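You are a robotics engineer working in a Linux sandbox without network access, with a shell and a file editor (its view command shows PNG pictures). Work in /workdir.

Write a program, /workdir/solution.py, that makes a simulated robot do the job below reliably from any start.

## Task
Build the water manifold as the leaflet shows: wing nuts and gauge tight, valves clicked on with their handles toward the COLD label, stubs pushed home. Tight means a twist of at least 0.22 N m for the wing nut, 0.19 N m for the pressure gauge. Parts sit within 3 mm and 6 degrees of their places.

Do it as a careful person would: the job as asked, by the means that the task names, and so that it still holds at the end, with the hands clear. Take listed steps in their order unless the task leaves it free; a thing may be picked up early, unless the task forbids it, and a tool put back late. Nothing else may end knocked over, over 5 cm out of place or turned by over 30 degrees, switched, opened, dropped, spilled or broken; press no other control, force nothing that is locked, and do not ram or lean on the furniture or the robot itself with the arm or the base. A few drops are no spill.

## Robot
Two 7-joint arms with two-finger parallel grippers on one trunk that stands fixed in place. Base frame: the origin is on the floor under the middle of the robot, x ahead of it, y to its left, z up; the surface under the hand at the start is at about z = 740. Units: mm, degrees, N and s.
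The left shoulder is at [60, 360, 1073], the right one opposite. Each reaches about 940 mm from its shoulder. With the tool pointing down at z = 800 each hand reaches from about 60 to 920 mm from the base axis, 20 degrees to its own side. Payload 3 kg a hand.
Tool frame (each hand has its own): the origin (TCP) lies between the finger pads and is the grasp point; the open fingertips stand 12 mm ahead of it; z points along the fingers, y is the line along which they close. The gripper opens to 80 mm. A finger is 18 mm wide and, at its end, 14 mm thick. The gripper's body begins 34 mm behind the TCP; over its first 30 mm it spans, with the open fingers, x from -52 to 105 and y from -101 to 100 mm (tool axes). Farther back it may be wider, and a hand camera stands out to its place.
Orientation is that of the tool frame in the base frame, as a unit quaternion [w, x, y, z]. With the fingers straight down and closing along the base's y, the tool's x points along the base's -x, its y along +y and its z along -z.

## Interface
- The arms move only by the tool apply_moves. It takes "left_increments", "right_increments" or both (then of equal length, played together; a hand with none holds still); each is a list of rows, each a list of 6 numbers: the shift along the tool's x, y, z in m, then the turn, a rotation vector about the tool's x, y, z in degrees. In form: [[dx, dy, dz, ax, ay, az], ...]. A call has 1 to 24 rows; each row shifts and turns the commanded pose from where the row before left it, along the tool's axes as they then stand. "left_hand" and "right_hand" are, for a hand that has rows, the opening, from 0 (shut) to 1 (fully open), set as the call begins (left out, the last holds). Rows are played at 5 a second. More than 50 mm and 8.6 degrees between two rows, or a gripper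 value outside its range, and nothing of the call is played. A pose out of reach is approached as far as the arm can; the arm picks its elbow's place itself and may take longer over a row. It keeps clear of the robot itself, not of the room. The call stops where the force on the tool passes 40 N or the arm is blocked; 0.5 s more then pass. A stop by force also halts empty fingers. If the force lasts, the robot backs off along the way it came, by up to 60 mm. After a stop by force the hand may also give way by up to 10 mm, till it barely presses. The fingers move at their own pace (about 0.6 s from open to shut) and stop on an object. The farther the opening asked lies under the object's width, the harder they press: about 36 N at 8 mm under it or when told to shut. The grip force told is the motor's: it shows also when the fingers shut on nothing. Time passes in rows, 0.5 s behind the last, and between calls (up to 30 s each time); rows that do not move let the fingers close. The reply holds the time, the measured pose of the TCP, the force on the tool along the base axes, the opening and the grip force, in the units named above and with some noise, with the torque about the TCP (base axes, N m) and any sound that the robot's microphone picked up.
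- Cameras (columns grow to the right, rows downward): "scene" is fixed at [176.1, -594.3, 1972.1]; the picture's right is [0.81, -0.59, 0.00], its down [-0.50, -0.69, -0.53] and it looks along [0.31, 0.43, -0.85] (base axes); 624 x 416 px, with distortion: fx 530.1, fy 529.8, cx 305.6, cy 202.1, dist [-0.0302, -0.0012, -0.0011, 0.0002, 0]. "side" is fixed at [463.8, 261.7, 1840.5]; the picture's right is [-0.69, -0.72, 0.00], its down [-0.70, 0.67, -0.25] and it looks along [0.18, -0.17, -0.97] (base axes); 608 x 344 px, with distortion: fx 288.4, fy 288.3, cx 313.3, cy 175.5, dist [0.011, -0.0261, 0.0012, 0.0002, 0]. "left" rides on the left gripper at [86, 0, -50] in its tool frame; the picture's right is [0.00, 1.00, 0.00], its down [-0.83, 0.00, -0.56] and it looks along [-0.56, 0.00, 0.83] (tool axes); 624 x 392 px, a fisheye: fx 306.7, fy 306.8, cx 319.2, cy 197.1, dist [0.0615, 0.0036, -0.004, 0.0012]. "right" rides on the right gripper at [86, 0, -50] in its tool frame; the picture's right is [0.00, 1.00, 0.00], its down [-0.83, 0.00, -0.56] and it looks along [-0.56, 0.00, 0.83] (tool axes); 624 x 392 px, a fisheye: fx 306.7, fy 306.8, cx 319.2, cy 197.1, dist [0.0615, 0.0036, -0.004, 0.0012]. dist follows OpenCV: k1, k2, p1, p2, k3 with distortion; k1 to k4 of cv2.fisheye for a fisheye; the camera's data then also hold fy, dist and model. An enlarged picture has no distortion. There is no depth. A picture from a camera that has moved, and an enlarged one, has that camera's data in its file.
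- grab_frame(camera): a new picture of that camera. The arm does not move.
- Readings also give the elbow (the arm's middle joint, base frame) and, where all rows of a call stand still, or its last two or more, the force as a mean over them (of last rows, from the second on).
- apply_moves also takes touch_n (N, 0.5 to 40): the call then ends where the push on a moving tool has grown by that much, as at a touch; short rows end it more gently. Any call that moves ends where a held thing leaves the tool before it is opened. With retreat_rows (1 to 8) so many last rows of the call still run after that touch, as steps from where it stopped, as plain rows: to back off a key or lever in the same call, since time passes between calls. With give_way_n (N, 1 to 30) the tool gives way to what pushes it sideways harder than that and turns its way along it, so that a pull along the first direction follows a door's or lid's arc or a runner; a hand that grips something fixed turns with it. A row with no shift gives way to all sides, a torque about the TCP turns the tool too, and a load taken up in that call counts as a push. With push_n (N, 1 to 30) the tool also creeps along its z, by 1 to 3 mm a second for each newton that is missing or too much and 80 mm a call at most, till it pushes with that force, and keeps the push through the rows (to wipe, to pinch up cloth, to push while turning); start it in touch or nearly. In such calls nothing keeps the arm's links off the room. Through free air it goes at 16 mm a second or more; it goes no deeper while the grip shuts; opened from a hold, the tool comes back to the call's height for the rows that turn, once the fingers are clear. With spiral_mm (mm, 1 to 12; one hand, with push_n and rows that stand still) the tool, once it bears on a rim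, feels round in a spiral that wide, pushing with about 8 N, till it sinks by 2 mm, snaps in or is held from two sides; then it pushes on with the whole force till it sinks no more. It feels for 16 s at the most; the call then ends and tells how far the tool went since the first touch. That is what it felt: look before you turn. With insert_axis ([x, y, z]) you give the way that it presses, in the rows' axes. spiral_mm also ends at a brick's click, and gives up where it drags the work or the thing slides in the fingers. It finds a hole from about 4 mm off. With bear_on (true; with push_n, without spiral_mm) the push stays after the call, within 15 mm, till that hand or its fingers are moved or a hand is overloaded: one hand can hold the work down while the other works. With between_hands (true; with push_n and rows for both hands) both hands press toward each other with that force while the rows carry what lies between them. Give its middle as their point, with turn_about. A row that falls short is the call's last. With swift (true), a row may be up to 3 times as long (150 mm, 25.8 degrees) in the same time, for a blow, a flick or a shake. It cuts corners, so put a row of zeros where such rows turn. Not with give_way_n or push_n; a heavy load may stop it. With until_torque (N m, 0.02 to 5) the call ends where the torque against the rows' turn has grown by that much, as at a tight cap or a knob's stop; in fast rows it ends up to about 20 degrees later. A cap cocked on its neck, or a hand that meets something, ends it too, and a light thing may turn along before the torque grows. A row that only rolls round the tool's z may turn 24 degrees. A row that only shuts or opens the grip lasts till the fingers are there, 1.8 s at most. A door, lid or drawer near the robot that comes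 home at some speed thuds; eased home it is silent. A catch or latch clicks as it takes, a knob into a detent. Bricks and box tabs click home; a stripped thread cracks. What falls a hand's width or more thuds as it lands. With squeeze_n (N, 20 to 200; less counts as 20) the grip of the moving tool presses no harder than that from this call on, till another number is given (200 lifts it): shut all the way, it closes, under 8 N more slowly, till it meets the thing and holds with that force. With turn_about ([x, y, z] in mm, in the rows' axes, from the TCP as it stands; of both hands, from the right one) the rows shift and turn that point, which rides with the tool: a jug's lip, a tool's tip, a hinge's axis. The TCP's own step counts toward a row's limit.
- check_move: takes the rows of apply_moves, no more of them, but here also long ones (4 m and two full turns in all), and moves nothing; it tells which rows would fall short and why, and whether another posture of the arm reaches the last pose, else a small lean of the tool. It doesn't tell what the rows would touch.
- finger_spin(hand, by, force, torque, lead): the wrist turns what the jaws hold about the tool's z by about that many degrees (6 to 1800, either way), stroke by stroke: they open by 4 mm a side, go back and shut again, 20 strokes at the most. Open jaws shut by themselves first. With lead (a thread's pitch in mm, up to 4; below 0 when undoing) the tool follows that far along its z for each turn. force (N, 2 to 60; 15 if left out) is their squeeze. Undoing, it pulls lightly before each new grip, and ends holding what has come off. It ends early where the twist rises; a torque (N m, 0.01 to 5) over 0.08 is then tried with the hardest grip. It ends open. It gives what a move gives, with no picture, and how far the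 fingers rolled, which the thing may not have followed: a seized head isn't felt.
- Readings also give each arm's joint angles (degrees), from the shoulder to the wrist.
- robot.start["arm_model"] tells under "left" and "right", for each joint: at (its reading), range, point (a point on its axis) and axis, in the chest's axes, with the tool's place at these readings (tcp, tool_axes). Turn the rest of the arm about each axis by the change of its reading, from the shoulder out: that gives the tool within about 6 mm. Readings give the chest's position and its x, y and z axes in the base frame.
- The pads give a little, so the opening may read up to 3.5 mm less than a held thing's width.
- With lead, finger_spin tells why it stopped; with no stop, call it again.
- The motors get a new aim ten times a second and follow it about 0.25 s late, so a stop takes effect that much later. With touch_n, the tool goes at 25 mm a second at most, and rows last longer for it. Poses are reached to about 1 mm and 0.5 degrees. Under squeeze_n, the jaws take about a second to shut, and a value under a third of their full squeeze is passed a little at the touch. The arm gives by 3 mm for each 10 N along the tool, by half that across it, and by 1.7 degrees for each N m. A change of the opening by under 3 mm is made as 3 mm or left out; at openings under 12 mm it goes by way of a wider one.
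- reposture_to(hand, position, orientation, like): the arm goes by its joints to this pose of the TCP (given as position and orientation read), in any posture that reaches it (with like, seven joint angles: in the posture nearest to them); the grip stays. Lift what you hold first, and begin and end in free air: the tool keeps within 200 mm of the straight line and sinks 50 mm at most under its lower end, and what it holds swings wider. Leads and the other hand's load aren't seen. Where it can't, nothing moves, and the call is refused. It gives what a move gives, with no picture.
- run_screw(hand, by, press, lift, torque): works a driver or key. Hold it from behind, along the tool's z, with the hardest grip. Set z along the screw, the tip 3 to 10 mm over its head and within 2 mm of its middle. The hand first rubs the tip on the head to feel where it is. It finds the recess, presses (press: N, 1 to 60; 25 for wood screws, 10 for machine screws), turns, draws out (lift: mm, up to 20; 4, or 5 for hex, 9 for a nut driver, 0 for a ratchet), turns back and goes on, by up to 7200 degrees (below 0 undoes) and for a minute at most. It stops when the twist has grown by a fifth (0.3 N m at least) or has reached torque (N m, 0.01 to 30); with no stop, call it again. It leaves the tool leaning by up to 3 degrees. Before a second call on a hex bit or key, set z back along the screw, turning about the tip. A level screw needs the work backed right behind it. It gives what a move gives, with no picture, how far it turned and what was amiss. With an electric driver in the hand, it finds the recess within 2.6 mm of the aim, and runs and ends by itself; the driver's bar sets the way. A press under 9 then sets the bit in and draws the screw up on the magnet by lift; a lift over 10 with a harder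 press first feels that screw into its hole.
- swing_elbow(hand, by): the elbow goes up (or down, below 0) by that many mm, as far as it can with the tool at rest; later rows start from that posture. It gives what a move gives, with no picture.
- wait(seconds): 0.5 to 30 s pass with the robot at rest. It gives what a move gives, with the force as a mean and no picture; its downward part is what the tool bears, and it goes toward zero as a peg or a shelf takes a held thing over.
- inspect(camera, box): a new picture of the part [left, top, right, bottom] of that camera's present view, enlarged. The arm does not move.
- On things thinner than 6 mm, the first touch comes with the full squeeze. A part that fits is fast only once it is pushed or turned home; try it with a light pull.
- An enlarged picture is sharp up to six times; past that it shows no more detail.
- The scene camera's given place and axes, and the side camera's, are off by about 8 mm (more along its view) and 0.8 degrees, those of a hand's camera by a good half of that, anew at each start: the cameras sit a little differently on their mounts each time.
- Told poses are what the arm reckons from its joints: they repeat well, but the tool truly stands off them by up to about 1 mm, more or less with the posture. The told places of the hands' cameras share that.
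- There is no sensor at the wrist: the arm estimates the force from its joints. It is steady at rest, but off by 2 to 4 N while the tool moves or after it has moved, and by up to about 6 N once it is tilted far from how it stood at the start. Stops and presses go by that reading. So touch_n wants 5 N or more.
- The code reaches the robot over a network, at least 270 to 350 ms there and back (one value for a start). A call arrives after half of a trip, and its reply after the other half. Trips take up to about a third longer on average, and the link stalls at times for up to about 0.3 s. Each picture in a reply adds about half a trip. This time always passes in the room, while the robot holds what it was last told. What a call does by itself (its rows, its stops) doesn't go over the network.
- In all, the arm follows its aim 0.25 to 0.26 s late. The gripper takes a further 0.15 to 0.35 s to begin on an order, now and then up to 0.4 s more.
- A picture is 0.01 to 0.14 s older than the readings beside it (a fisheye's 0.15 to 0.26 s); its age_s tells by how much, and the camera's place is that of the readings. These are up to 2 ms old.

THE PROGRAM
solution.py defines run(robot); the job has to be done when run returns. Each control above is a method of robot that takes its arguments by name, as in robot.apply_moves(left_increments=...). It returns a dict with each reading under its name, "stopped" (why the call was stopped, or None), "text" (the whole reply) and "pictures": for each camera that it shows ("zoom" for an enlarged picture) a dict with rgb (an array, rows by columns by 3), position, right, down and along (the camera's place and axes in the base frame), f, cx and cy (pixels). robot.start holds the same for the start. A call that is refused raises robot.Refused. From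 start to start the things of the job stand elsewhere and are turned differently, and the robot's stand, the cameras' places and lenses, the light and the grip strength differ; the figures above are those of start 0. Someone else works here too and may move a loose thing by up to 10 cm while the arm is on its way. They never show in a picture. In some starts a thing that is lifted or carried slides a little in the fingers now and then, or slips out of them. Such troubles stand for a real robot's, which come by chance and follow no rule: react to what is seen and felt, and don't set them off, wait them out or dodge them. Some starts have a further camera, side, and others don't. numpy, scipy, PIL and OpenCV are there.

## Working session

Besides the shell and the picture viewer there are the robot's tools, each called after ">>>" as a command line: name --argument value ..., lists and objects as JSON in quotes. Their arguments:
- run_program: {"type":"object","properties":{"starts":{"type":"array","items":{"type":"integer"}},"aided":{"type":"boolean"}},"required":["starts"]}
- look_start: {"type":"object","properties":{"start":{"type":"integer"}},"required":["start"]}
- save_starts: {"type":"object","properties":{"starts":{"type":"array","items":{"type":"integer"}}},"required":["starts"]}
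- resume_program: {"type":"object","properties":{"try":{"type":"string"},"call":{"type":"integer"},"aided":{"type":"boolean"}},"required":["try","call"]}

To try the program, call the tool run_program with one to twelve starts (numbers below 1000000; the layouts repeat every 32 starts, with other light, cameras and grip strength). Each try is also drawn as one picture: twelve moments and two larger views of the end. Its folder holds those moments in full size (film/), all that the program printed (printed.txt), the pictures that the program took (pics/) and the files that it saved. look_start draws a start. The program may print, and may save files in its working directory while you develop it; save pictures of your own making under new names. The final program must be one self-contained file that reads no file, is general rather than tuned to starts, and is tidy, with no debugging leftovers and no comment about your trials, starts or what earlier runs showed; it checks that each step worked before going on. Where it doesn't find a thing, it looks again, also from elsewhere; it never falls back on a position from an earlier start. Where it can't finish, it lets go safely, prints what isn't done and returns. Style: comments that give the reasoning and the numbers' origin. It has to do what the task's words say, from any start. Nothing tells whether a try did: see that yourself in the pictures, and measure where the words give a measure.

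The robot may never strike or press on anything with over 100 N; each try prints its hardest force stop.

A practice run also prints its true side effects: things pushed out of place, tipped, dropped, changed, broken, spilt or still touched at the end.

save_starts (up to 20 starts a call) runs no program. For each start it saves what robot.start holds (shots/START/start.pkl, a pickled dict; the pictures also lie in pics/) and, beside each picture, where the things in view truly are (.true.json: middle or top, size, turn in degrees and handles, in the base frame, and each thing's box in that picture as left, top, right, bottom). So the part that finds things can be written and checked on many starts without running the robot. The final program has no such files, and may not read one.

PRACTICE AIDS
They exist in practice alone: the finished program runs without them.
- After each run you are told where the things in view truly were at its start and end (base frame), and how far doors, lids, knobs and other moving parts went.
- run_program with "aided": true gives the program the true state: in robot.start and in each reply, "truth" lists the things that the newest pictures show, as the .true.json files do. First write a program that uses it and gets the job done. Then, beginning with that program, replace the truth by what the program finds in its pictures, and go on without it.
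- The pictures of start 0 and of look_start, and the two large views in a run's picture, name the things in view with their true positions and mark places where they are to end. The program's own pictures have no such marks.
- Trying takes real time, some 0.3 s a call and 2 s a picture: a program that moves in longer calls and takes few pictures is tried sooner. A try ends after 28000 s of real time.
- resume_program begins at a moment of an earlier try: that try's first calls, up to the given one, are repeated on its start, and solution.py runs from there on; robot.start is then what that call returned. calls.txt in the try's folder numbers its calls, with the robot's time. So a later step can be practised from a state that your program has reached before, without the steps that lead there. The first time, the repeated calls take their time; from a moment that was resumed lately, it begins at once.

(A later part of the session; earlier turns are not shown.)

```bash
cd /workdir; cat src/f_search.py src/g_kin.py src/h_arm.py
```

```text
# ---------------------------------------------------------------------------------------------
# Finding things whose place is not known
# ---------------------------------------------------------------------------------------------

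CELL, LAYER, LAYERS = 5, 8, 13
# The quality of a fit: a true one mostly lies above GOOD, and seldom below FAIR; a false one below POOR.
GOOD, FAIR, POOR = 0.42, 0.3, 0.19


class Evidence:
    """A grid over the bench that holds, for each colour, the share of views that see it there.
    On a real surface all views agree. What the known things account for is left out."""

    x, y = np.arange(250, 1200, CELL), np.arange(-750, 750, CELL)

    def __init__(self, views, known):
        self.share = np.zeros((SEAM + 1, LAYERS, len(self.x), len(self.y)), np.float32)
        weights = np.full(self.share.shape[1:], 0.02, np.float32)
        for view in views:
            maps = view.maps[:SEAM + 1].copy()
            for thing in known:
                if view.shows(thing.middle, thing.shape.radius):
                    for corners, colour in thing.shape.pieces:
                        # Something may lie on a thing, but the leaflet is printed in all colours.
                        for c in range(SEAM + 1) if thing.kind is LEAFLET else {colour, WOOD, SEAM} - {UNSURE}:
                            view.paint(maps[c], apply(thing.T, corners), int(c == WOOD), 3)
            blur = CELL / 3 * view.f / (view.camera[2, 3] - TABLE)
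            maps = [cv2.GaussianBlur(m, (0, 0), blur) for m in maps]
            for k in range(LAYERS):
                points = np.stack(np.broadcast_arrays(self.x[:, None], self.y, TABLE + LAYER * k), -1)
                uv, _ = view.project(points)
                weight = sample(view.free, uv) * unit(view.camera[:3, 3] - points)[..., 2] ** 2
                weights[k] += weight
                for c, m in enumerate(maps):
                    self.share[c, k] += weight * sample(m, uv)
        self.share /= weights

    def sweep(self, kind, bench):
        """For each place on the bench where the colours bear a kind of thing out, the likeliest
        place first, a few clearly different poses."""
        pad = int(kind.shape.radius / CELL) + 6
        share = np.pad(self.share * bench(self.x[:, None], self.y), ((0, 0), (0, 0), (pad, pad), (pad, pad)))
        nx, ny = self.share.shape[2:]

        def agreement(T, colour, points):
            total = np.zeros((nx, ny), np.float32)
            for i, j, k in (apply(T, points) / [CELL, CELL, LAYER]).round().astype(int) + [pad, pad, 0]:
                total += share[colour, min(k, LAYERS - 1), i:i + nx, j:j + ny]
            return total / len(points)

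        step = min(15, np.degrees(1.6 * CELL / kind.shape.radius))
        poses, scores = [], []
        for rest in kind.rests + kind.leans:
            groups, ring = probes(kind.shape, rest)
            yaws = np.arange(0, 360 / len(kind.twins) if abs(rest[2, 2]) > 0.99 else 360, step)
            # The leaflet stands facing its reader.
            for lift, yaw in itertools.product(kind.lifts, range(-30, 31, 2) if kind is LEAFLET else yaws):
                T = shift(z=lift) @ turn('z', yaw)
                poses.append(T @ rest)
                inside = np.prod([agreement(T, *group) for group in groups], 0) ** (1 / len(groups))
                around = 1 - agreement(T, SEAM, ring) if groups[0][0] == SEAM else agreement(T, WOOD, ring)
                scores.append(inside * around)
        scores, poses = np.array(scores), np.array(poses)
        best = scores.max(0)
        peaks = np.argwhere((best == cv2.dilate(best, np.ones((7, 7)))) & (best > 0.1))
        for i, j in sorted(peaks, key=lambda peak: -best[tuple(peak)]):
            rows, columns = slice(max(i - 2, 0), i + 3), slice(max(j - 2, 0), j + 3)
            near = scores[:, rows, columns]
            a, b = np.unravel_index(near.reshape(len(near), -1).argmax(1), near.shape[1:])
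            starts = shift(self.x[rows][a], self.y[columns][b], TABLE) @ poses
            yield distinct(kind, starts, near.max((1, 2)))

    def bench(self):
        """A test of whether places lie on the bench: the least rectangle round the largest
        stretch of wood. The floor beyond it is grey, like the straps and nuts."""
        wood = cv2.morphologyEx(np.uint8(self.share[WOOD, 0] > 0.7), cv2.MORPH_OPEN, np.ones((9, 9)))
        _, labels, sizes, _ = cv2.connectedComponentsWithStats(wood)
        i, j = np.nonzero(labels == 1 + sizes[1:, cv2.CC_STAT_AREA].argmax())
        middle, size, slant = cv2.minAreaRect(np.float32(np.c_[self.x[i], self.y[j]]))
        into = inv(shift(*middle) @ turn('z', slant))

        def on_bench(x, y, margin=0):
            points = apply(into, np.stack(np.broadcast_arrays(x, y, 0), -1))
            return (np.abs(points[..., :2]) < np.array(size) / 2 - margin).all(-1)
        return on_bench


def probes(shape, rest):
    """For each colour, points at which a resting shape shows it from above; and a ring round the
    shape that must be clear. A thing of bare wood shows only by its edges."""
    sky = rest[2, :3] * 1e4
    points = apply(rest, shape.skin - 1.5 * shape.normal)
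    seen = (shape.normal @ rest[2, :3] > -0.1) & ~shape.hides(shape.skin + 0.5 * shape.normal, sky)
    seen &= points[:, 2] < LAYER * LAYERS
    colours = [c for c in range(BRASS, SEAM) if (seen & (shape.colour == c)).sum() > 8]
    groups = [(c, points[seen & (shape.colour == c)][:60 // len(colours)]) for c in colours]
    if not groups:
        edge = shape.edge[shape.outline(sky)[0]]
        edge = apply(rest, edge[~shape.hides(edge, sky)])
        groups = [(SEAM, edge[::1 + len(edge) // 100])]
    rim = apply(rest, shape.corners)[:, None, :2] + lathe((7 if colours else 15, 0), sides=8)[:, :2]
    hull = ConvexHull(rim.reshape(-1, 2))
    rim = hull.points[np.r_[hull.vertices, hull.vertices[0]]]
    along = np.r_[0, np.cumsum(norm(np.diff(rim, axis=0)))]
    ring = np.transpose([np.interp(np.arange(30) / 30 * along[-1], along, c) for c in rim.T])
    inner = np.vstack([points for _, points in groups])
    gap, nearest = cKDTree(inner[:, :2]).query(ring)
    return groups, np.c_[ring, inner[nearest, 2]][gap < 45]


def distinct(kind, poses, scores):
    """The best few poses; each that is taken counts against those that lie as it does."""
    marks = apply(poses[:, None] @ kind.twins, kind.shape.skin[:30])
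    kept, worth = [], scores.copy()
    while len(kept) < 4 and worth.max() > 0.5 * scores.max():
        k = worth.argmax()
        kept.append(poses[k])
        worth[norm(poses[:, 2, :3] - poses[k, 2, :3]) < 0.1] *= 0.75
        worth[norm(marks - marks[k, 0]).max(2).min(1) < 12] = 0
    return kept


def likeness(thing, views, others=()):
    """The share of the thing's visible skin that has the right colour in the pictures."""
    shape, shares = thing.shape, []
    for colour in set(shape.colour) - {UNSURE}:
        chosen = np.flatnonzero(shape.colour == colour)[:120]
        points, right, total = apply(thing.T, shape.skin[chosen]), 0, 0
        for view in views:
            if view.shows(thing.middle, shape.radius):
                eye, uv = view.camera[:3, 3], view.project(points)[0][None]
                weight = (unit(eye - points) * (shape.normal[chosen] @ thing.T[:3, :3].T)).sum(1)
                weight = np.maximum(weight, 0) * in_sight(points, thing, view, [*thing.riders, *others])
                right, total = right + weight @ sample(view.maps[colour], uv)[0], total + weight.sum()
        # A pose gains nothing by hiding a colour that the pictures do not show.
        shares.append((right + 0.4) / (total + 2))
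    return np.prod(shares) ** (1 / len(shares))


def quality(thing, views, others):
    return edge_score(thing, views, others) * likeness(thing, views, others) ** 0.5


def levelled(thing):
    """The pose of the plain rest that the thing is closest to, if it is close to any."""
    kind = thing.kind
    ups = np.array([(thing.T @ twin)[:3, :3] @ rest[2, :3] for rest in kind.rests for twin in kind.twins])
    up = ups[ups[:, 2].argmax()]
    level = Thing(kind, thing.T)
    level.budge(np.r_[0, 0, 0, unit(np.cross(up, UP)) * np.radians(angle(up, UP))])
    T = min((kind.grounded(level.T, TABLE + lift) for lift in kind.lifts),
            key=lambda T: abs(T[2, 3] - level.T[2, 3]))
    if angle(up, UP) < (12 if kind.round else 40) and abs(T[2, 3] - level.T[2, 3]) < 8:
        return T


def gap_to(thing, others, inset=0):
    """How far points on or under the thing's skin are from the nearest of the others."""
    points = apply(thing.T, (thing.shape.skin - inset * thing.shape.normal)[:300])
    return np.min([np.full(len(points), 50)] + [
        other.shape.distance(apply(inv(other.T), points)) for other in others
        if norm(other.middle - thing.middle) < other.shape.radius + thing.shape.radius + 10], 0)


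def refined(thing, views, others, reaches):
    for reach in reaches:
        snap(thing, views, others, reach)
    fit([thing], views, others, (1.5,), slack=0.001)
    return quality(thing, views, others), thing


def best_of(fits):
    return max(fits, key=lambda found: found[0])


def settle(like, starts, views, others):
    """The quality of the best fit from these starting poses, and a copy of the thing at that fit."""
    give = LOOSE if like.kind.pinches else FLAT
    fits = []
    for T in starts:
        fits.append(refined(like.copy(T, give), views, others, (10, 5)))
        if fits[-1][0] > GOOD:
            break
    score, thing = best_of(fits)
    if score < POOR or give is FLAT:
        return score, thing
    score, thing = best_of([(score, thing)] + [refined(like.copy(thing.T @ double, give), views, others, (6, 3))
                                               for double in like.kind.doubles])
    # Height and lean are what pictures from above tell worst, so a plain rest is preferred,
    # the more so with nothing near to lean on.
    if levelled(thing) is not None:
        flat = refined(like.copy(levelled(thing), FLAT), views, others, (6, 3))
        if flat[0] > score - (0.04 if gap_to(thing, others).min() < 4 else 0.15):
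            return flat
    return score, thing


def candidates(kind, count, places, views, known):
    """Fits of a kind of thing at the places of a sweep, till count of them are good."""
    found = []
    for starts in itertools.islice(places, count + 3):
        others = known + [thing for score, thing in found if score > GOOD]
        found.append(settle(Thing(kind, starts[0]), starts, views, others))
        if sum(score > GOOD for score, _ in found) == count:
            break
    return found


def rack_under(stubs):
    """The rack is as good as invisible, but the stubs stand along its middle from end to end."""
    a, b = max(itertools.combinations([stub.middle for stub in stubs], 2), key=lambda ends: norm(ends[0] - ends[1]))
    return Thing(RACK, shift(*(a + b)[:2] / 2, TABLE) @ turn('z', heading(a - b)), FLAT)


class Scene:
    """All that is known to be on the bench."""

    # Large and colourful things come first: once known, they no longer pass for the plainer ones.
    ORDER = [[BOARD, *MANIFOLD.values(), LEAFLET], [PEG_BOARD, STAND, *STUB.values()],
             [*VALVE.values(), STRAP, GAUGE], [NUT]]

    def __init__(self, views):
        """From the first views, by which the cameras' mounts are measured too."""
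        self.things = []
        evidence = Evidence(views, [])
        self.bench = evidence.bench()
        marks = [Thing(kind, starts[0], FLAT) for kind in (BOARD, *MANIFOLD.values())
                 for starts in itertools.islice(evidence.sweep(kind, self.bench), 1)]
        fit(marks, views, reaches=(12, 9, 5, 3), calibrate=True)
        self.search(views)
        rough = self.of(LEAFLET, RACK)
        fit(self.without(*rough), views, rough, (3, 2, 1), calibrate=True)

    def of(self, *kinds):
        return [thing for thing in self.things if thing.kind in kinds]

    def without(self, *things):
        return [thing for thing in self.things if thing not in things]

    def missing(self):
        return [kind for kinds in self.ORDER for kind in kinds if len(self.of(kind)) < kind.count]

    def search(self, views):
        """Looks for whatever is missing."""
        for kinds in self.ORDER:
            kinds = [kind for kind in kinds if kind in self.missing()]
            evidence = Evidence(views, self.things) if kinds else None
            found = [found for kind in kinds for found in candidates(
                kind, kind.count - len(self.of(kind)), evidence.sweep(kind, self.bench), views, self.things)]
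            for score, thing in sorted(found, key=lambda found: -found[0]):
                # The leaflet's print spoils its score, but nothing else is like it.
                believed = score > POOR or thing.kind is LEAFLET
                apart = (gap_to(thing, self.without(*self.of(RACK)), 2) < 0).mean() < 0.2
                if believed and apart and thing.kind in self.missing():
                    self.things.append(thing)
        racked = [stub for stub in self.of(*STUB.values()) if 45 < stub.middle[2] - TABLE < 62]
        if len(racked) == 5:
            self.things = self.without(*self.of(RACK)) + [rack_under(racked)]


# ---------------------------------------------------------------------------------------------
# Reach
# ---------------------------------------------------------------------------------------------

def roll_of(T):
    """The turn about the vertical that, with the least possible lean added, gives a tool's pose."""
    R = T[..., :3, :3] @ DOWN[:3, :3].T
    return np.degrees(np.arctan2(R[..., 1, 0] - R[..., 0, 1], R[..., 0, 0] + R[..., 1, 1]))


def lean_of(T):
    return angle(T[..., :3, 2], -UP)


class Chain:
    """Forward and inverse kinematics of one arm, for many postures at once."""

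    def __init__(self, start, hand):
        model = start['arm_model'][hand]
        chest = pose(np.array(start['chest axes'], float).T, start['chest position'])
        self.side = 1 if hand == 'left' else -1
        self.at = np.radians(model['at'])
        self.lo, self.hi = np.radians(model['range']).T
        self.point = apply(chest, np.array(model['point'], float))
        self.axis = unit(np.array(model['axis'], float) @ chest[:3, :3].T)
        axes = Rot.from_matrix(np.array(model['tool_axes'], float).T).as_matrix()
        self.tool = chest @ pose(axes, model['tcp'])
        self.cross = np.array([np.cross(np.eye(3), a) for a in self.axis])

    def forward(self, q):
        """Tool poses, and each joint's point and axis, for the postures q (n x 7)."""
        R, p = np.tile(np.eye(3), (len(q), 1, 1)), np.zeros((len(q), 3))
        points, axes = [], []
        for k, cross in enumerate(self.cross):
            points.append(p + R @ self.point[k])
            axes.append(R @ self.axis[k])
            a = (q[:, k] - self.at[k])[:, None, None]
            R = R @ (np.eye(3) + np.sin(a) * cross + (1 - np.cos(a)) * (cross @ cross))
            p = points[-1] - R @ self.point[k]
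        return pose(R, p) @ self.tool, np.stack(points, 1), np.stack(axes, 1)

    def stretch(self, tools):
        """How far the wrist is from the shoulder, 719 mm at most. It sits 207 mm behind the TCP
        and 88 mm to the side."""
        x, y, z = np.moveaxis(apply(inv(tools), self.point[0]), -1, 0)
        return np.hypot(np.hypot(x, y) - 88, z + 207)

    def last_joint(self, tools):
        """Roughly the reading of the last joint with the elbow up, within a turn about mid-range."""
        middle = np.degrees(self.lo[6] + self.hi[6]) / 2
        roll = self.side * (roll_of(tools) - heading(tools[..., :3, 3] - self.point[0]))
        return middle + wrap(roll - middle)

    def solve(self, goals, rounds=30):
        """Postures with the elbow up, by damped least squares; and which goals they reach."""
        azimuth = -self.side * heading(goals[:, :3, 3] - self.point[0])
        q = np.radians(np.stack(np.broadcast_arrays(
            0.7 * azimuth, 15, 0.3 * azimuth, 105, 0, 60, self.last_joint(goals)), 1))
        for _ in range(rounds):
            T, points, axes = self.forward(q)
            error = offset(T, goals) / np.repeat([300, 1], 3)
            reached = norm(error) < 3e-3
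            if reached.all():
                break
            J = np.concatenate([np.cross(axes, T[:, None, :3, 3] - points) / 300, axes], 2)
            step = (J @ np.linalg.solve(J.transpose(0, 2, 1) @ J + 1e-3 * np.eye(6), error[:, :, None]))[..., 0]
            q = np.clip(q + step / np.maximum(1, np.abs(step).max(1, keepdims=True) / 0.4), self.lo, self.hi)
        return q, reached

    def strain(self, tools, relief):
        """How awkward the tool poses are, endless where they cannot be had. The arm picks its own
        elbow, so each joint keeps a reserve."""
        q, reached = self.solve(tools)
        reserve = np.degrees(np.minimum(q - self.lo, self.hi - q)).min(1)
        points = self.forward(q)[1]
        elbow, wrist = points[:, 3], points[:, 4]
        links = np.stack([wrist, points[:, 6], (2 * wrist + elbow) / 3, (wrist + 2 * elbow) / 3], 1)
        # The links are up to 65 mm thick from their axes; the trunk stands about the base's axis.
        clear = (relief.above(links, 70) > 75) & (norm(links[..., :2]).min(1) > 230)
        cost = 2 * ramp(reserve, 40, 15) ** 2 + 3 * ramp(self.stretch(tools), 660, 712) ** 2
        return np.where(reached & clear & (reserve > 15) & (self.stretch(tools) < 712), cost, np.inf)
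# ---------------------------------------------------------------------------------------------
# One arm, its gripper and its camera
# ---------------------------------------------------------------------------------------------

def finger_corners(opening):
    """Both fingers as boxes in the tool frame: the tip and the thicker root."""
    h = opening / 2
    return [corners * [1, side, 1] for side in (1, -1)
            for corners in (box(9, (h, h + 14), (-5, 12)), box(10.5, (h + 1, h + 26), (-34, -5)))]


class Arm:
    def __init__(self, robot, name):
        self.robot, self.name = robot, name
        self.chain = Chain(robot.start, name)
        self.lens = robot.start['pictures'][name]
        self.mount, self.wood = np.eye(4), None
        self.read(robot.start)
        self.aim = self.T       # the commanded pose, from which rows start

    def read(self, reply):
        own = lambda key: np.array(reply[f'{self.name}_{key}'], float)
        self.T = pose(Rot.from_quat(np.roll(own('orientation'), -1)).as_matrix(), own('position'))
        self.q = np.radians(own('joint angles'))
        self.opening, self.force, self.twist = own('opening'), own('wrist_force'), own('ft_torque')
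        self.stopped, self.text = reply.get('stopped'), reply.get('text', '')

    def rows(self, path, stride=45, swing=8.2):
        """Rows through the poses of path; a pose given twice makes a pause."""
        rows, T = [], self.aim
        for goal in path:
            step = offset(T, goal)
            n = int(np.ceil(max(norm(step[:3]) / stride, np.degrees(norm(step[3:])) / swing, 1)))
            poses = nudge(T, np.arange(n + 1)[:, None] / n * step)
            local = offset(np.eye(4), inv(poses[:-1]) @ poses[1:])
            rows += np.c_[local[:, :3] / 1000, np.degrees(local[:, 3:])].tolist()
            T = goal
        return rows

    def play(self, rows, opening=None, **options):
        """Plays the rows; False if they were cut short."""
        if opening is not None:
            options[f'{self.name}_hand'] = float(np.clip(opening / 80, 0, 1))
        for i in range(0, len(rows), 24):
            self.read(self.robot.apply_moves(**{f'{self.name}_increments': rows[i:i + 24]}, **options))
            for row in np.array(rows[i:i + 24]):
                self.aim = self.aim @ nudge(np.eye(4), np.r_[1000 * row[:3], np.radians(row[3:])])
            if self.stopped or 'out of reach' in self.text or 'push_n' in options:
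                self.aim = self.T
            if self.stopped or 'out of reach' in self.text:
                return False
        return True

    def move(self, *path, stride=45, **options):
        return self.play(self.rows(path, stride), **options)

    def rest(self, rows=1, **options):
        return self.play([[0.0] * 6] * rows, **options)

    def reposture(self, goal, q):
        self.read(self.robot.reposture_to(
            hand=self.name, position=goal[:3, 3].tolist(), like=np.degrees(q).tolist(),
            orientation=np.roll(Rot.from_matrix(goal[:3, :3]).as_quat(), 1).tolist()))
        self.aim = self.T if self.stopped else goal

    def picture(self, point=None, radius=1000):
        """An enlarged picture of a ball in the room, or else of all that the camera sees."""
        size = np.array(self.lens['rgb'].shape[1::-1])
        local = UP if point is None else apply(inv(self.T @ CAMERA), point)
        # In a fisheye, pixels go with angles. Below 52 px the enlargement shows nothing more.
        middle = unit(local[:2]) * np.radians(angle(local, UP)) * self.lens['f']
        half = np.clip(np.arctan(radius / norm(local)) * self.lens['f'], 52, size[1] / 2 - 2)
        middle = np.clip(middle + [self.lens['cx'], self.lens['cy']], half, size - half)
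        frame = np.r_[middle - half, middle + half].astype(int).tolist()
        return View(self.robot.inspect(camera=self.name, box=frame)['pictures']['zoom'], self)
```

```bash
cd /workdir; cat src/i_plan.py src/x2.py; cat tools/data.py tools/s1.py tools/chk.py tools/all.sh tools/build.sh tools/x.sh tools/show.py
```

```text
# ---------------------------------------------------------------------------------------------
# Room to move. The hand comes to everything from straight above, so a map of heights is enough.
# ---------------------------------------------------------------------------------------------

def lattice(corners, spacing):
    """Points on the faces of a box."""
    low, high = corners.min(0), corners.max(0)
    axes = [np.linspace(a, b, int(np.ceil((b - a) / spacing)) + 1) for a, b in zip(low, high)]
    points = np.array(list(itertools.product(*axes)))
    return points[((points == low) | (points == high)).any(1)]


def finger_points(opening):
    return np.vstack([lattice(corners, 5 if corners[:, 2].max() > 0 else 10)
                      for corners in finger_corners(opening)])


# The gripper's body, its plug, its camera with the stalk, and the last link, as the pictures show them.
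BODY = np.vstack([lattice(box(20, 102, (-64, -34)), 20), lattice(box(31, 102, (-100, -64)), 36),
                  lattice(box((-52, -30), 16, (-83, -48)), 20), lattice(box((80, 106), 14, (-78, -49)), 15),
                  lattice(box((30, 80), 10, (-100, -70)), 25), lathe((46, -112), (46, -150), sides=12)])


class Relief:
    """The height of things over the bench on a 2 mm grid."""
    STEP = 2

    def __init__(self, things):
        corners = np.vstack([apply(thing.T, thing.shape.corners) for thing in things])
        self.low = corners.min(0)[:2] - 130
        size = (corners.max(0)[:2] + 130 - self.low) / self.STEP
        heights = np.full(size.astype(int), TABLE, np.float32)
        for thing in things:
            for hull in thing.shape.hulls:
                self._raise(heights, hull, thing.T)
        self.grown = {0: heights}

    def _raise(self, heights, hull, T):
        corners = apply(T, hull.points)
        (i, j), (k, m) = self.cells(corners.min(0)), self.cells(corners.max(0)) + 1
        x, y = np.meshgrid(np.arange(i, k), np.arange(j, m), indexing='ij')
        planes = np.unique(hull.equations.round(4), axis=0) @ inv(T)
        # Along each vertical, the piece lies under all its upper faces and over all its lower ones.
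        room = -(np.stack([x, y], -1) * self.STEP + self.low) @ planes[:, :2].T - planes[:, 3] + 0.3
        bound = room / np.where(np.abs(planes[:, 2]) < 1e-4, 1e-4, planes[:, 2])
        upper = planes[:, 2] > -1e-4
        top, bottom = bound[..., upper].min(-1), bound[..., ~upper].max(-1)
        heights[i:k, j:m] = np.maximum(heights[i:k, j:m], np.where(top >= bottom, top, 0))

    def cells(self, points):
        return ((points[..., :2] - self.low) / self.STEP).round().astype(int)

    def height(self, points, margin):
        """The greatest height within margin mm of the points."""
        if margin not in self.grown:
            shape = cv2.MORPH_ELLIPSE if margin < 20 else cv2.MORPH_RECT
            disc = cv2.getStructuringElement(shape, (2 * margin // self.STEP + 1,) * 2)
            self.grown[margin] = cv2.dilate(self.grown[0], disc)
        cells = np.clip(self.cells(points), 0, np.array(self.grown[0].shape) - 1)
        return self.grown[margin][cells[..., 0], cells[..., 1]]

    def above(self, points, margin):
        """By how much the lowest of each set of points clears it."""
        return (points[..., 2] - self.height(points, margin)).min(-1)


# ---------------------------------------------------------------------------------------------
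# Choosing how to hold a thing, and where to take it
# ---------------------------------------------------------------------------------------------

PLAY = 10       # the fingers open this much wider than what they take


class Holds:
    """Ways to hold one thing: the tool's poses in the thing's frame, the widths and the costs."""

    def __init__(self, tools, widths, costs):
        self.tools, self.widths, self.costs = tools, widths, costs

    def __getitem__(self, index):
        return Holds(self.tools[index], self.widths[index], self.costs[index])

    def __len__(self):
        return len(self.costs)

    def charged(self, costs):
        """With these costs added, the cheapest first, and without the impossible ones."""
        costs = self.costs + costs
        order = np.argsort(costs, kind='stable')[:np.isfinite(costs).sum()]
        return Holds(self.tools, self.widths, costs)[order]


def finger_room(tools, widths, relief, margin=2):
    room = np.zeros(len(tools))
    for width in set(widths):
        room[widths == width] = relief.above(apply(tools[widths == width], finger_points(width + PLAY)), margin)
    return room


def crowding(tools, widths, relief):
    """The cost of poses for the lack of room about them; endless where the hand would touch."""
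    fingers, body = finger_room(tools, widths, relief), relief.above(apply(tools, BODY), 12)
    return np.where((fingers > 0.9) & (body > 6), ramp(body, 25, 6), np.inf)


def holds_on(thing, relief, around):
    """The holds that a thing offers where it lies. The relief has the thing in it, around has not."""
    tools, widths, costs = [], [], []
    for pinch in thing.kind.pinches:
        frame = thing.T @ pinch.frame
        if pinch.sides is ROUND and abs(frame[2, 2]) < 0.97:
            frame = frame @ turn('z', heading(frame[2, :3]))        # so that one way to close is level
        frames = frame @ turn('z', pinch.sides)
        poses = (frames[np.abs(frames[:, 2, 1]) < 0.5, None] @ turn('y', range(0, 360, 5))).reshape(-1, 4, 4)
        poses = poses[lean_of(poses) < 58]
        tools.append(poses)
        widths += [pinch.width] * len(poses)
        costs += [pinch.cost] * len(poses)
    tools, widths = np.vstack(tools), np.array(widths)
    # To clear what lies below, the hand may stay higher as long as the pads still cover the pinch.
    lift = np.maximum(2 - finger_room(tools, widths, relief), 0)
    covered = (lift * np.abs(tools[:, 2, 0]) < 6.5) & (lift * -tools[:, 2, 2] < 9)
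    tools, widths, costs = (shift(z=lift) @ tools)[covered], widths[covered], (costs + lift / 6)[covered]
    near_others = finger_room(tools, widths, around, 6) < 0
    return Holds(inv(thing.T) @ tools, widths, costs).charged(
        crowding(tools, widths, relief) + near_others + (lean_of(tools) / 40) ** 2 + 8 * np.abs(tools[:, 2, 1]))


class Move:
    """One arm takes a thing with one hold to the pose end, in its seat or else on the bench."""

    def __init__(self, arm, thing, hold, width, end, seat, cost):
        self.arm, self.thing, self.hold, self.width = arm, thing, hold, width
        self.end, self.seat, self.cost = end, seat, cost


class Planner:
    """Plans for one thing, with all else staying as it is."""

    def __init__(self, scene, arms, thing, seat):
        self.scene, self.arms, self.thing, self.seat = scene, arms, thing, seat
        self.others = scene.without(thing)
        self.around = Relief(self.others)
        self.goal = scene.board.T @ seat.place

    def plan(self, stops):
        """The first move of a way into the seat on which the thing is set down so many times."""
        return self._first_move(self.thing, stops)

    def _first_move(self, thing, stops):
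        holds = holds_on(thing, Relief([*self.others, thing]), self.around)
        if not stops:
            return next(self.into_seat(thing, holds), None)
        for rest in thing.kind.rests:
            for move in itertools.islice(self.onto_bench(thing, holds, rest), 5):
                sequel = self._first_move(Thing(thing.kind, move.end), stops - 1)
                if sequel:
                    move.cost += sequel.cost
                    return move

    def into_seat(self, thing, holds):
        tools = self.goal @ holds.tools
        holds = holds.charged(np.where(lean_of(tools) < self.seat.lean, (lean_of(tools) / 30) ** 2, np.inf))
        # A push may make the pads slip, so the fingers want some room below.
        low = shift(z=-self.seat.slip) @ self.goal
        holds = holds.charged(crowding(low @ holds.tools, holds.widths, Relief([Thing(thing.kind, self.goal)])))
        ends = self.goal @ self.seat.turns

        def cost(ends, tools, widths):
            # The camera has to see the place where the part goes in.
            mouth = apply(self.goal, [0, 0, self.seat.depth + 4])
            eyes = apply(shift(z=self.seat.depth + 10) @ tools, CAMERA[:3, 3])
            sight = mouth + np.linspace(0.25, 1, 20)[:, None] * (eyes[:, None] - mouth)
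            return (crowding(shift(z=-self.seat.slip) @ tools, widths, self.around)
                    + (finger_room(tools, widths, self.around, 6) < 0) + 2 * (self.around.above(sight, 6) < 0))
        return self.moves(thing, holds, ends, cost, self.seat)

    def onto_bench(self, thing, holds, rest):
        rest = shift(z=TABLE) @ rest
        tools = rest @ holds.tools
        holds = holds.charged(np.where(lean_of(tools) < 58, (lean_of(tools) / 40) ** 2, np.inf))
        holds = holds.charged(crowding(rest @ holds.tools, holds.widths, Relief([Thing(thing.kind, rest)])))
        ends = (self.spots(thing)[:, None] @ turn('z', range(0, 360, 20)) @ rest).reshape(-1, 4, 4)
        ends = ends[self.around.height(apply(ends, thing.shape.skin[:80]), 30).max(1) <= TABLE]

        def cost(ends, tools, widths):
            travel = norm(ends[:, :2, 3] - self.goal[:2, 3]) + 0.7 * norm(ends[:, :2, 3] - thing.middle[:2])
            # The fingers keep well clear, as it is not known yet how they will come the next time.
            return (crowding(tools, widths, self.around) + travel / 400
                    + (self.around.height(ends[:, :3, 3], 60) > TABLE))
        return self.moves(thing, holds, ends, cost, None)

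    def spots(self, thing):
        """Bare places on the bench that lie on the way, well apart from each other."""
        points = np.array(list(itertools.product(range(380, 800, 15), range(-600, 601, 15), [0])), float)
        points = points[self.scene.bench(*points.T[:2], 80) & (self.around.height(points, 50) <= TABLE)]
        way = norm((points - self.goal[:3, 3])[:, :2]) + 0.7 * norm((points - thing.middle)[:, :2])
        spots = []
        while len(spots) < 10 and np.isfinite(way).any():
            spots.append(points[way.argmin()])
            way[norm(points - spots[-1]) < 70] = np.inf
        return pose(p=np.reshape(spots, (-1, 3)))

    def moves(self, thing, holds, ends, cost_at, seat):
        """Moves to any of the ends, the best first. Reach is slow to work out, so that is done
        in batches and only as far as needed."""
        options = []
        for arm in self.arms:
            picks = thing.T @ holds.tools
            own = holds.charged(np.where(arm.chain.stretch(picks) < 712, 0, np.inf))[:300]
            if len(own) and len(ends):
                picks = thing.T @ own.tools
                own = own.charged(arm.chain.strain(picks, self.around) + arm.way(arm.aim, picks))
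                own = own[:max(12, 2000 // len(ends))]
                k, e = (index.ravel() for index in np.indices((len(own), len(ends))))
                tools = ends[e] @ own.tools[k]
                costs = own.costs[k] + arm.way(thing.T @ own.tools[k], tools)
                costs[arm.chain.stretch(tools) > 712] = np.inf
                order = np.argsort(costs)[:np.isfinite(costs).sum()]
                k, e, tools = k[order], e[order], tools[order]
                costs = costs[order] + cost_at(ends[e], tools, own.widths[k])
                order = np.argsort(costs)[:min(300, np.isfinite(costs).sum())]
                if len(order):
                    costs = costs[order] + arm.chain.strain(tools[order], self.around)
                    options += [Move(arm, thing, own.tools[k[i]], own.widths[k[i]], ends[e[i]], seat, cost)
                                for i, cost in zip(order, costs) if np.isfinite(cost)]
        options.sort(key=lambda move: move.cost)
        while options:
            best = options[0]
            yield best
            options = [move for move in options if norm(offset(move.end, best.end) / np.repeat([150, 1], 3)) > 1]
import pickle
np.set_printoptions(precision=2,suppress=True,linewidth=170)
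SIGN={'left':1,'right':-1}
def best_q(arm,T):
    ch=arm.chain;s=SIGN[arm.name];az=np.degrees(np.arctan2(T[1,3]-360*s,T[0,3]-60))*-s
    seeds=np.radians([[az*.6,10,az*.4,120,0,60,q7] for q7 in(-170,-90,-10,70)])
    q,ok=ch.solve(np.repeat(T[None],4,0),seeds,80)
    cost=(((q-(ch.lo+ch.hi)/2)/(ch.hi-ch.lo)*2)**4).sum(1)+100*~ok
    return q[cost.argmin()],ok[cost.argmin()]
def rep(arm,T):
    q,ok=best_q(arm,T);assert ok,T
    arm.reposture(T,q)
class Th:
    def __init__(s,shape,T,give=(10,10,.5,.002,.002,.3)): s.shape=shape;s.T=T;s.give=np.array(give,float)
    @property
    def middle(s): return apply(s.T,s.shape.middle)
    def budge(s,step): s.T=nudge(s.T@shift(*s.shape.middle),step)@shift(*-s.shape.middle)
def draw(view,things,name):
    im=view.rgb.copy()
    for t in things:
        if not view.shows(t.middle,t.shape.radius): continue
        s=EdgeSearch(t,view,list(things),1)
        if not s.count: continue
        for u in view.project(s.points)[0]: cv2.circle(im,tuple((u*16).round().astype(int)),int(10),(0,255,0),-1,cv2.LINE_AA,4)
    cv2.imwrite(name+'.png',im[...,::-1])
def say(arm,tag,full=False):
    print(tag,'p',arm.T[:3,3],'F',arm.force,'M',arm.twist,'open',arm.opening,'stop',arm.stopped)
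    if full: print('   ',arm.text.replace('\n',' | '))
def six(A,B): return offset(A,B)*[1,1,1,57.3,57.3,57.3]
def setup(robot,n=0):
    st=pickle.load(open('/workdir/shots/%d/start.pkl'%n,'rb'));robot.start={**robot.start,**{k:st[k] for k in('pictures','arm_model','chest axes','chest position')}}
    L,R=Arm(robot,'left'),Arm(robot,'right')
    L.mount=nudge(np.eye(4),[.44,-3.16,-8.96,*np.radians([-.12,.24,.24])]);R.mount=nudge(np.eye(4),[-.31,-4.69,-5.38,*np.radians([-.06,.02,-.42])])
    return L,R
BOARD=shift(674.6,66.5,740)@turn('z',-87.59)
import re
def say(arm,tag,full=False):
    t=[p for p in arm.text.split('\n') if not re.match(r'(left|right)_|chest|t:|stops so far|right joints|left joints',p)]
    print(tag,'p',arm.T[:3,3],'F',arm.force,'M',arm.twist,'open',arm.opening,*[p[:200] for p in t])
def fixed(shape,T): return Th(shape,T,(3,3,.5,.002,.002,.02))
def assembly():
    return [fixed(board_shape(),BOARD),fixed(manifold_shape(BLUE),BOARD@shift(0,-LANE,24)),fixed(manifold_shape(RED),BOARD@shift(0,LANE,24))]
def pick(arm,th,tool,width,tag,others=(),hover=55):
    G=inv(tool)@th.T
    arm.move(shift(z=hover)@tool,opening=width+12)
    v=arm.picture(th.middle,th.shape.radius+25);T0=th.T;snap(th,[v],others,8);snap(th,[v],others,4);fit([th],[v],others,slack=.01);draw(v,[th],tag+'_pick');print(tag,'seen',six(T0,th.T),'score %.2f'%edge_score(th,[v],others))
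    tool=shift(*(apply(th.T,apply(inv(G),[0,0,0]))-tool[:3,3]))@tool if abs(th.T[2,2])>2 else th.T@inv(G)
    arm.move(shift(z=25)@tool);arm.move(tool,touch_n=8);say(arm,tag+' down')
    arm.rest(opening=0);say(arm,tag+' shut')
    G=inv(arm.aim)@th.T
    return G
def inhand(arm,th,G,scene,tag,radius=60):
    v=arm.picture(apply(arm.T@G,[0,0,0]) if radius<200 else None,radius);th.T=v.tool@G;th.give=np.array([3,3,3,.1,.1,.1]);snap(th,[v],scene,7);snap(th,[v],scene,4);fit([th]+scene,[v],slack=.01);draw(v,[th]+scene,tag+'_held')
    G2=inv(v.tool)@th.T;print(tag,'slid (tool axes)',six(G,G2),'score %.2f'%edge_score(th,[v],scene),'aim-told',six(arm.aim,v.tool)[:3]);return G2,inv(v.tool)@arm.aim
def lower(arm,goal,tag,force=8,fast=3,over=3):
    if offset(arm.aim,goal)[2]<-fast-1: arm.move(shift(z=fast)@goal,touch_n=force,stride=4);say(arm,tag+' near')
    if not arm.stopped: arm.move(shift(z=-over)@goal,touch_n=force,stride=1);say(arm,tag+' touch')
    print('   off',six(goal,arm.T))

def see(arm,th,others,tag,reach=5,radius=25):
    v=arm.picture(th.middle,th.shape.radius+radius);T0=th.T;snap(th,[v],others,reach);snap(th,[v],others,3);fit([th],[v],others,slack=.01);draw(v,[th,*others],tag);print(tag,'seen',six(T0,th.T),'score %.2f'%edge_score(th,[v],others));return v
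def tq(arm,tag): print('   ',tag,'z %.1f'%arm.T[2,3],'yaw %.0f'%heading(arm.T[:3,0]),'F',arm.force,'Mz',arm.twist[2],'open',arm.opening,(arm.stopped or '')[:90],*re.findall(r'(?:sound|heard).*',arm.text))
def tq(arm,tag): print(tag,arm.T[:3,3],'yaw %.1f'%heading(arm.T[:3,0]),'F',arm.force,'Mz',arm.twist[2],'o',arm.opening,(arm.stopped or '')[:60],*re.findall(r'(?:sound|heard).*',arm.text))
def like(shape,Ts,view):
    tot=0
    for c in set(shape.colour)-{UNSURE}:
        i=np.flatnonzero(shape.colour==c)[:60];P=apply(Ts,shape.skin[i]);N=shape.normal[i]@np.swapaxes(Ts[:,:3,:3],1,2)
        w=np.maximum((unit(view.camera[:3,3]-P)*N).sum(-1),0);tot=tot+(sample(view.maps[c],view.project(P)[0])*w).sum(1)/w.sum(1)
    return tot
def pushdown(arm,n,step,limit,tag):
    m=[]
    for i in range(n):
        arm.move(shift(z=-step)@arm.aim);m.append([arm.aim[2,3],arm.T[2,3],arm.force[2],norm(arm.force[:2])])
        s=re.findall(r'(?:sound|heard).*',arm.text)
        if s: print('  ',i,s)
        if arm.force[2]>limit or arm.stopped: break
    print(tag);print(np.array(m).T.round(1))
def odd(arm): return [p[:120] for p in arm.text.split('\n') if not re.match(r'(left|right)[_ ]|chest|t:|stops so far',p)]
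def tq(arm,tag): print(tag,arm.T[:3,3],'yaw %.1f'%heading(arm.T[:3,0]),'F',arm.force,'Mz',arm.twist[2],'o',arm.opening,*odd(arm))
def pushdown(arm,n,step,limit,tag):
    m=[]
    for i in range(n):
        arm.move(shift(z=-step)@arm.aim);m.append([arm.aim[2,3],arm.T[2,3],arm.force[2]])
        if odd(arm): print('  ',i,odd(arm))
        if abs(arm.force[2])>limit or arm.stopped: break
    print(tag);print(np.array(m).T.round(1))
import pickle,json,glob,time,sys,os,types
os.environ.setdefault('OMP_NUM_THREADS','1');os.environ.setdefault('OPENBLAS_NUM_THREADS','1')
os.system('/workdir/tools/build.sh /tmp/lib_%d.py'%os.getpid())
exec(compile(open('/tmp/lib_%d.py'%os.getpid()).read(),'/tmp/lib_%d.py'%os.getpid(),'exec'))
cv2.setNumThreads(1)
np.set_printoptions(precision=2,suppress=True,linewidth=170)
class A:
    def __init__(s,n): s.name=n;s.mount=np.eye(4);s.wood=None;s.opening=80
def survey(n):
    d=f'007_start{n}' if n<12 else f'025_start{n+32}' if n<24 else f'026_start{n+32}'
    arms={h:A(h) for h in('left','right')}
    return [View(p,arms[p['hand']]) for p in pickle.load(open(f'/workdir/runs/{d}/shots.pkl','rb'))]
def truth(n):
    out={}
    for f in glob.glob(f'/workdir/shots/{n}/pics/*.true.json'):
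        d=json.load(open(f))
        for t in (d if isinstance(d,list) else d['things']): out[(t['name'],tuple(t['centre']))]=t
    return list(out.values())
def draw(view,things,scale=1,others=(),crop=None):
    im=cv2.resize(view.rgb,None,fx=scale,fy=scale,interpolation=cv2.INTER_CUBIC)
    for t in things:
        if not view.shows(t.middle,t.shape.radius): continue
        s=EdgeSearch(t,view,list(things)+list(others),1,t.middle)
        if not s.count: continue
        for u in (view.project(s.points)[0]+.5)*scale-.5: cv2.circle(im,tuple((u*16).round().astype(int)),int(10),(0,255,0),-1,cv2.LINE_AA,4)
    if crop is not None:
        u=((view.project(crop[0])[0]+.5)*scale).astype(int);r=crop[1];im=np.pad(im,((r,r),(r,r),(0,0)));u=np.clip(u,0,np.array(im.shape[1::-1])-2*r);im=im[u[1]:u[1]+2*r,u[0]:u[0]+2*r]
    return im
def hs(ims):
    h=max(i.shape[0] for i in ims);return np.hstack([np.pad(i,((0,h-i.shape[0]),(0,3),(0,0))) for i in ims])
def vs(ims):
    w=max(i.shape[1] for i in ims);return np.vstack([np.pad(i,((0,3),(0,w-i.shape[1]),(0,0))) for i in ims])
def tile(ims,n,f='/workdir/v/a.png'): cv2.imwrite(f,vs([hs(ims[i:i+n]) for i in range(0,len(ims),n)])[...,::-1])
def six(A,B): return offset(A,B)*[1,1,1,57.3,57.3,57.3]
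def ortho(views,z=742,res=2,lo=(250,-750),hi=(1150,750)):
    X,Y=np.meshgrid(np.arange(hi[0],lo[0],-res),np.arange(hi[1],lo[1],-res),indexing='ij');P=np.stack([X,Y,X*0+z],-1).astype(float)
    acc=np.zeros(X.shape+(3,));W=np.zeros(X.shape)+1e-9
    for v in views:
        uv,d=v.project(P);w=sample(v.free,uv)*(unit(v.camera[:3,3]-P)[...,2])**30;acc+=sample(v.rgb,uv)*w[...,None];W+=w
    return (acc/W[...,None]).astype(np.uint8)
PAL=np.array([[200,170,120],[255,220,0],[255,0,0],[0,60,255],[0,0,0],[160,200,200],[0,160,0]],float)
def classes(m): return np.clip(np.tensordot(np.moveaxis(m[:6],0,-1),PAL[:6],1)*(1-m[6][...,None]*.8)+m[6][...,None]*PAL[6]*.8,0,255).astype(np.uint8)
exec(open('/workdir/tools/data.py').read())
for n in map(int,sys.argv[1:]):
    t0=time.time();V=survey(n);sight_fingers(V[:5]);sight_fingers(V[5:])
    S=Scene(V);known=S.things
    print(n,'%.1f'%(time.time()-t0),[k.name for k in S.missing()],flush=True)
    pickle.dump(([(t.kind.name,t.T,(t.give is FLAT,quality(t,V,known))) for t in known],[V[0].arm.mount,V[-1].arm.mount],[v.slack for v in V]),open(f'/tmp/found{n}.pkl','wb'))
exec(open('/workdir/tools/data.py').read())
KINDS={k.name:k for k in [BOARD,LEAFLET,RACK,STRAP,NUT,GAUGE,PEG_BOARD,STAND,*MANIFOLD.values(),*VALVE.values(),*STUB.values()]}
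TN={'board':'manifold backboard','strap':'clamp strap','blue valve':'shutoff valve','red valve':'shutoff valve','blue stub':'pipe stub','red stub':'pipe stub'}
def load(n):
    f,m,sl=pickle.load(open(f'/tmp/found{n}.pkl','rb'));out=[]
    for name,T,info in f: t=Thing(KINDS[name],T);t.info=info;out.append(t)
    return out,m,sl
def views(n):
    V=survey(n);_,m,sl=load(n);V[0].arm.mount,V[-1].arm.mount=m
    for v,s in zip(V,sl): v.slack=s
    return V
if __name__=='__main__':
  for n in range(32):
    th,_,_=load(n);tr=truth(n);msg=[]
    for t in th:
        c=[x for x in tr if x['name']==TN.get(t.kind.name,t.kind.name)];q=t.info[1] if t.info else 1
        tilt=angle(t.T[:3,2],UP);s=''
        if c:
            x=min(c,key=lambda x:norm(x['centre']-t.middle));d=norm(x['centre']-t.middle)
            dy=(heading(t.T[:3,0])-x['yaw']+180)%360-180
            if t.kind in(STRAP,NUT): dy=(dy+90)%180-90
            if t.kind.round or t.kind in VALVE.values(): dy=0
            if (d>3 and not(t.kind is NUT and d>40)) or (d<40 and (abs(tilt-x['tilt'])>7 or abs(dy)>12)): s=' d%.0f tilt%.0f/%d dy%.0f'%(d,tilt,x['tilt'],dy)
        if s or q<(.25 if t.kind is LEAFLET else .1 if t.kind is RACK else .36): msg.append('%s q%.2f%s'%(t.kind.name,q,s))
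    print(n,len(th),'; '.join(msg))
#!/bin/bash
python3 $1 $(seq 1 2 31) > /tmp/odd.txt 2>&1 & python3 $1 $(seq 0 2 30) > /tmp/even.txt 2>&1; wait
#!/bin/bash
# usage: build.sh OUT [extra files]
cd /workdir; out=$1; shift; cat $(ls src/[a-w]_*.py) "$@" > $out
#!/bin/bash
cd /workdir; cat src/a_geo.py src/b_shape.py src/c_parts.py src/d_vision.py src/g_kin.py src/h_arm.py src/x2.py $1 > solution.py
exec(open('/workdir/tools/base.py').read())
import sys
d=sys.argv[1];tile([cv2.imread(f'/workdir/runs/{d}/{n}.png')[...,::-1] for n in sys.argv[3:]],int(sys.argv[2]))
```

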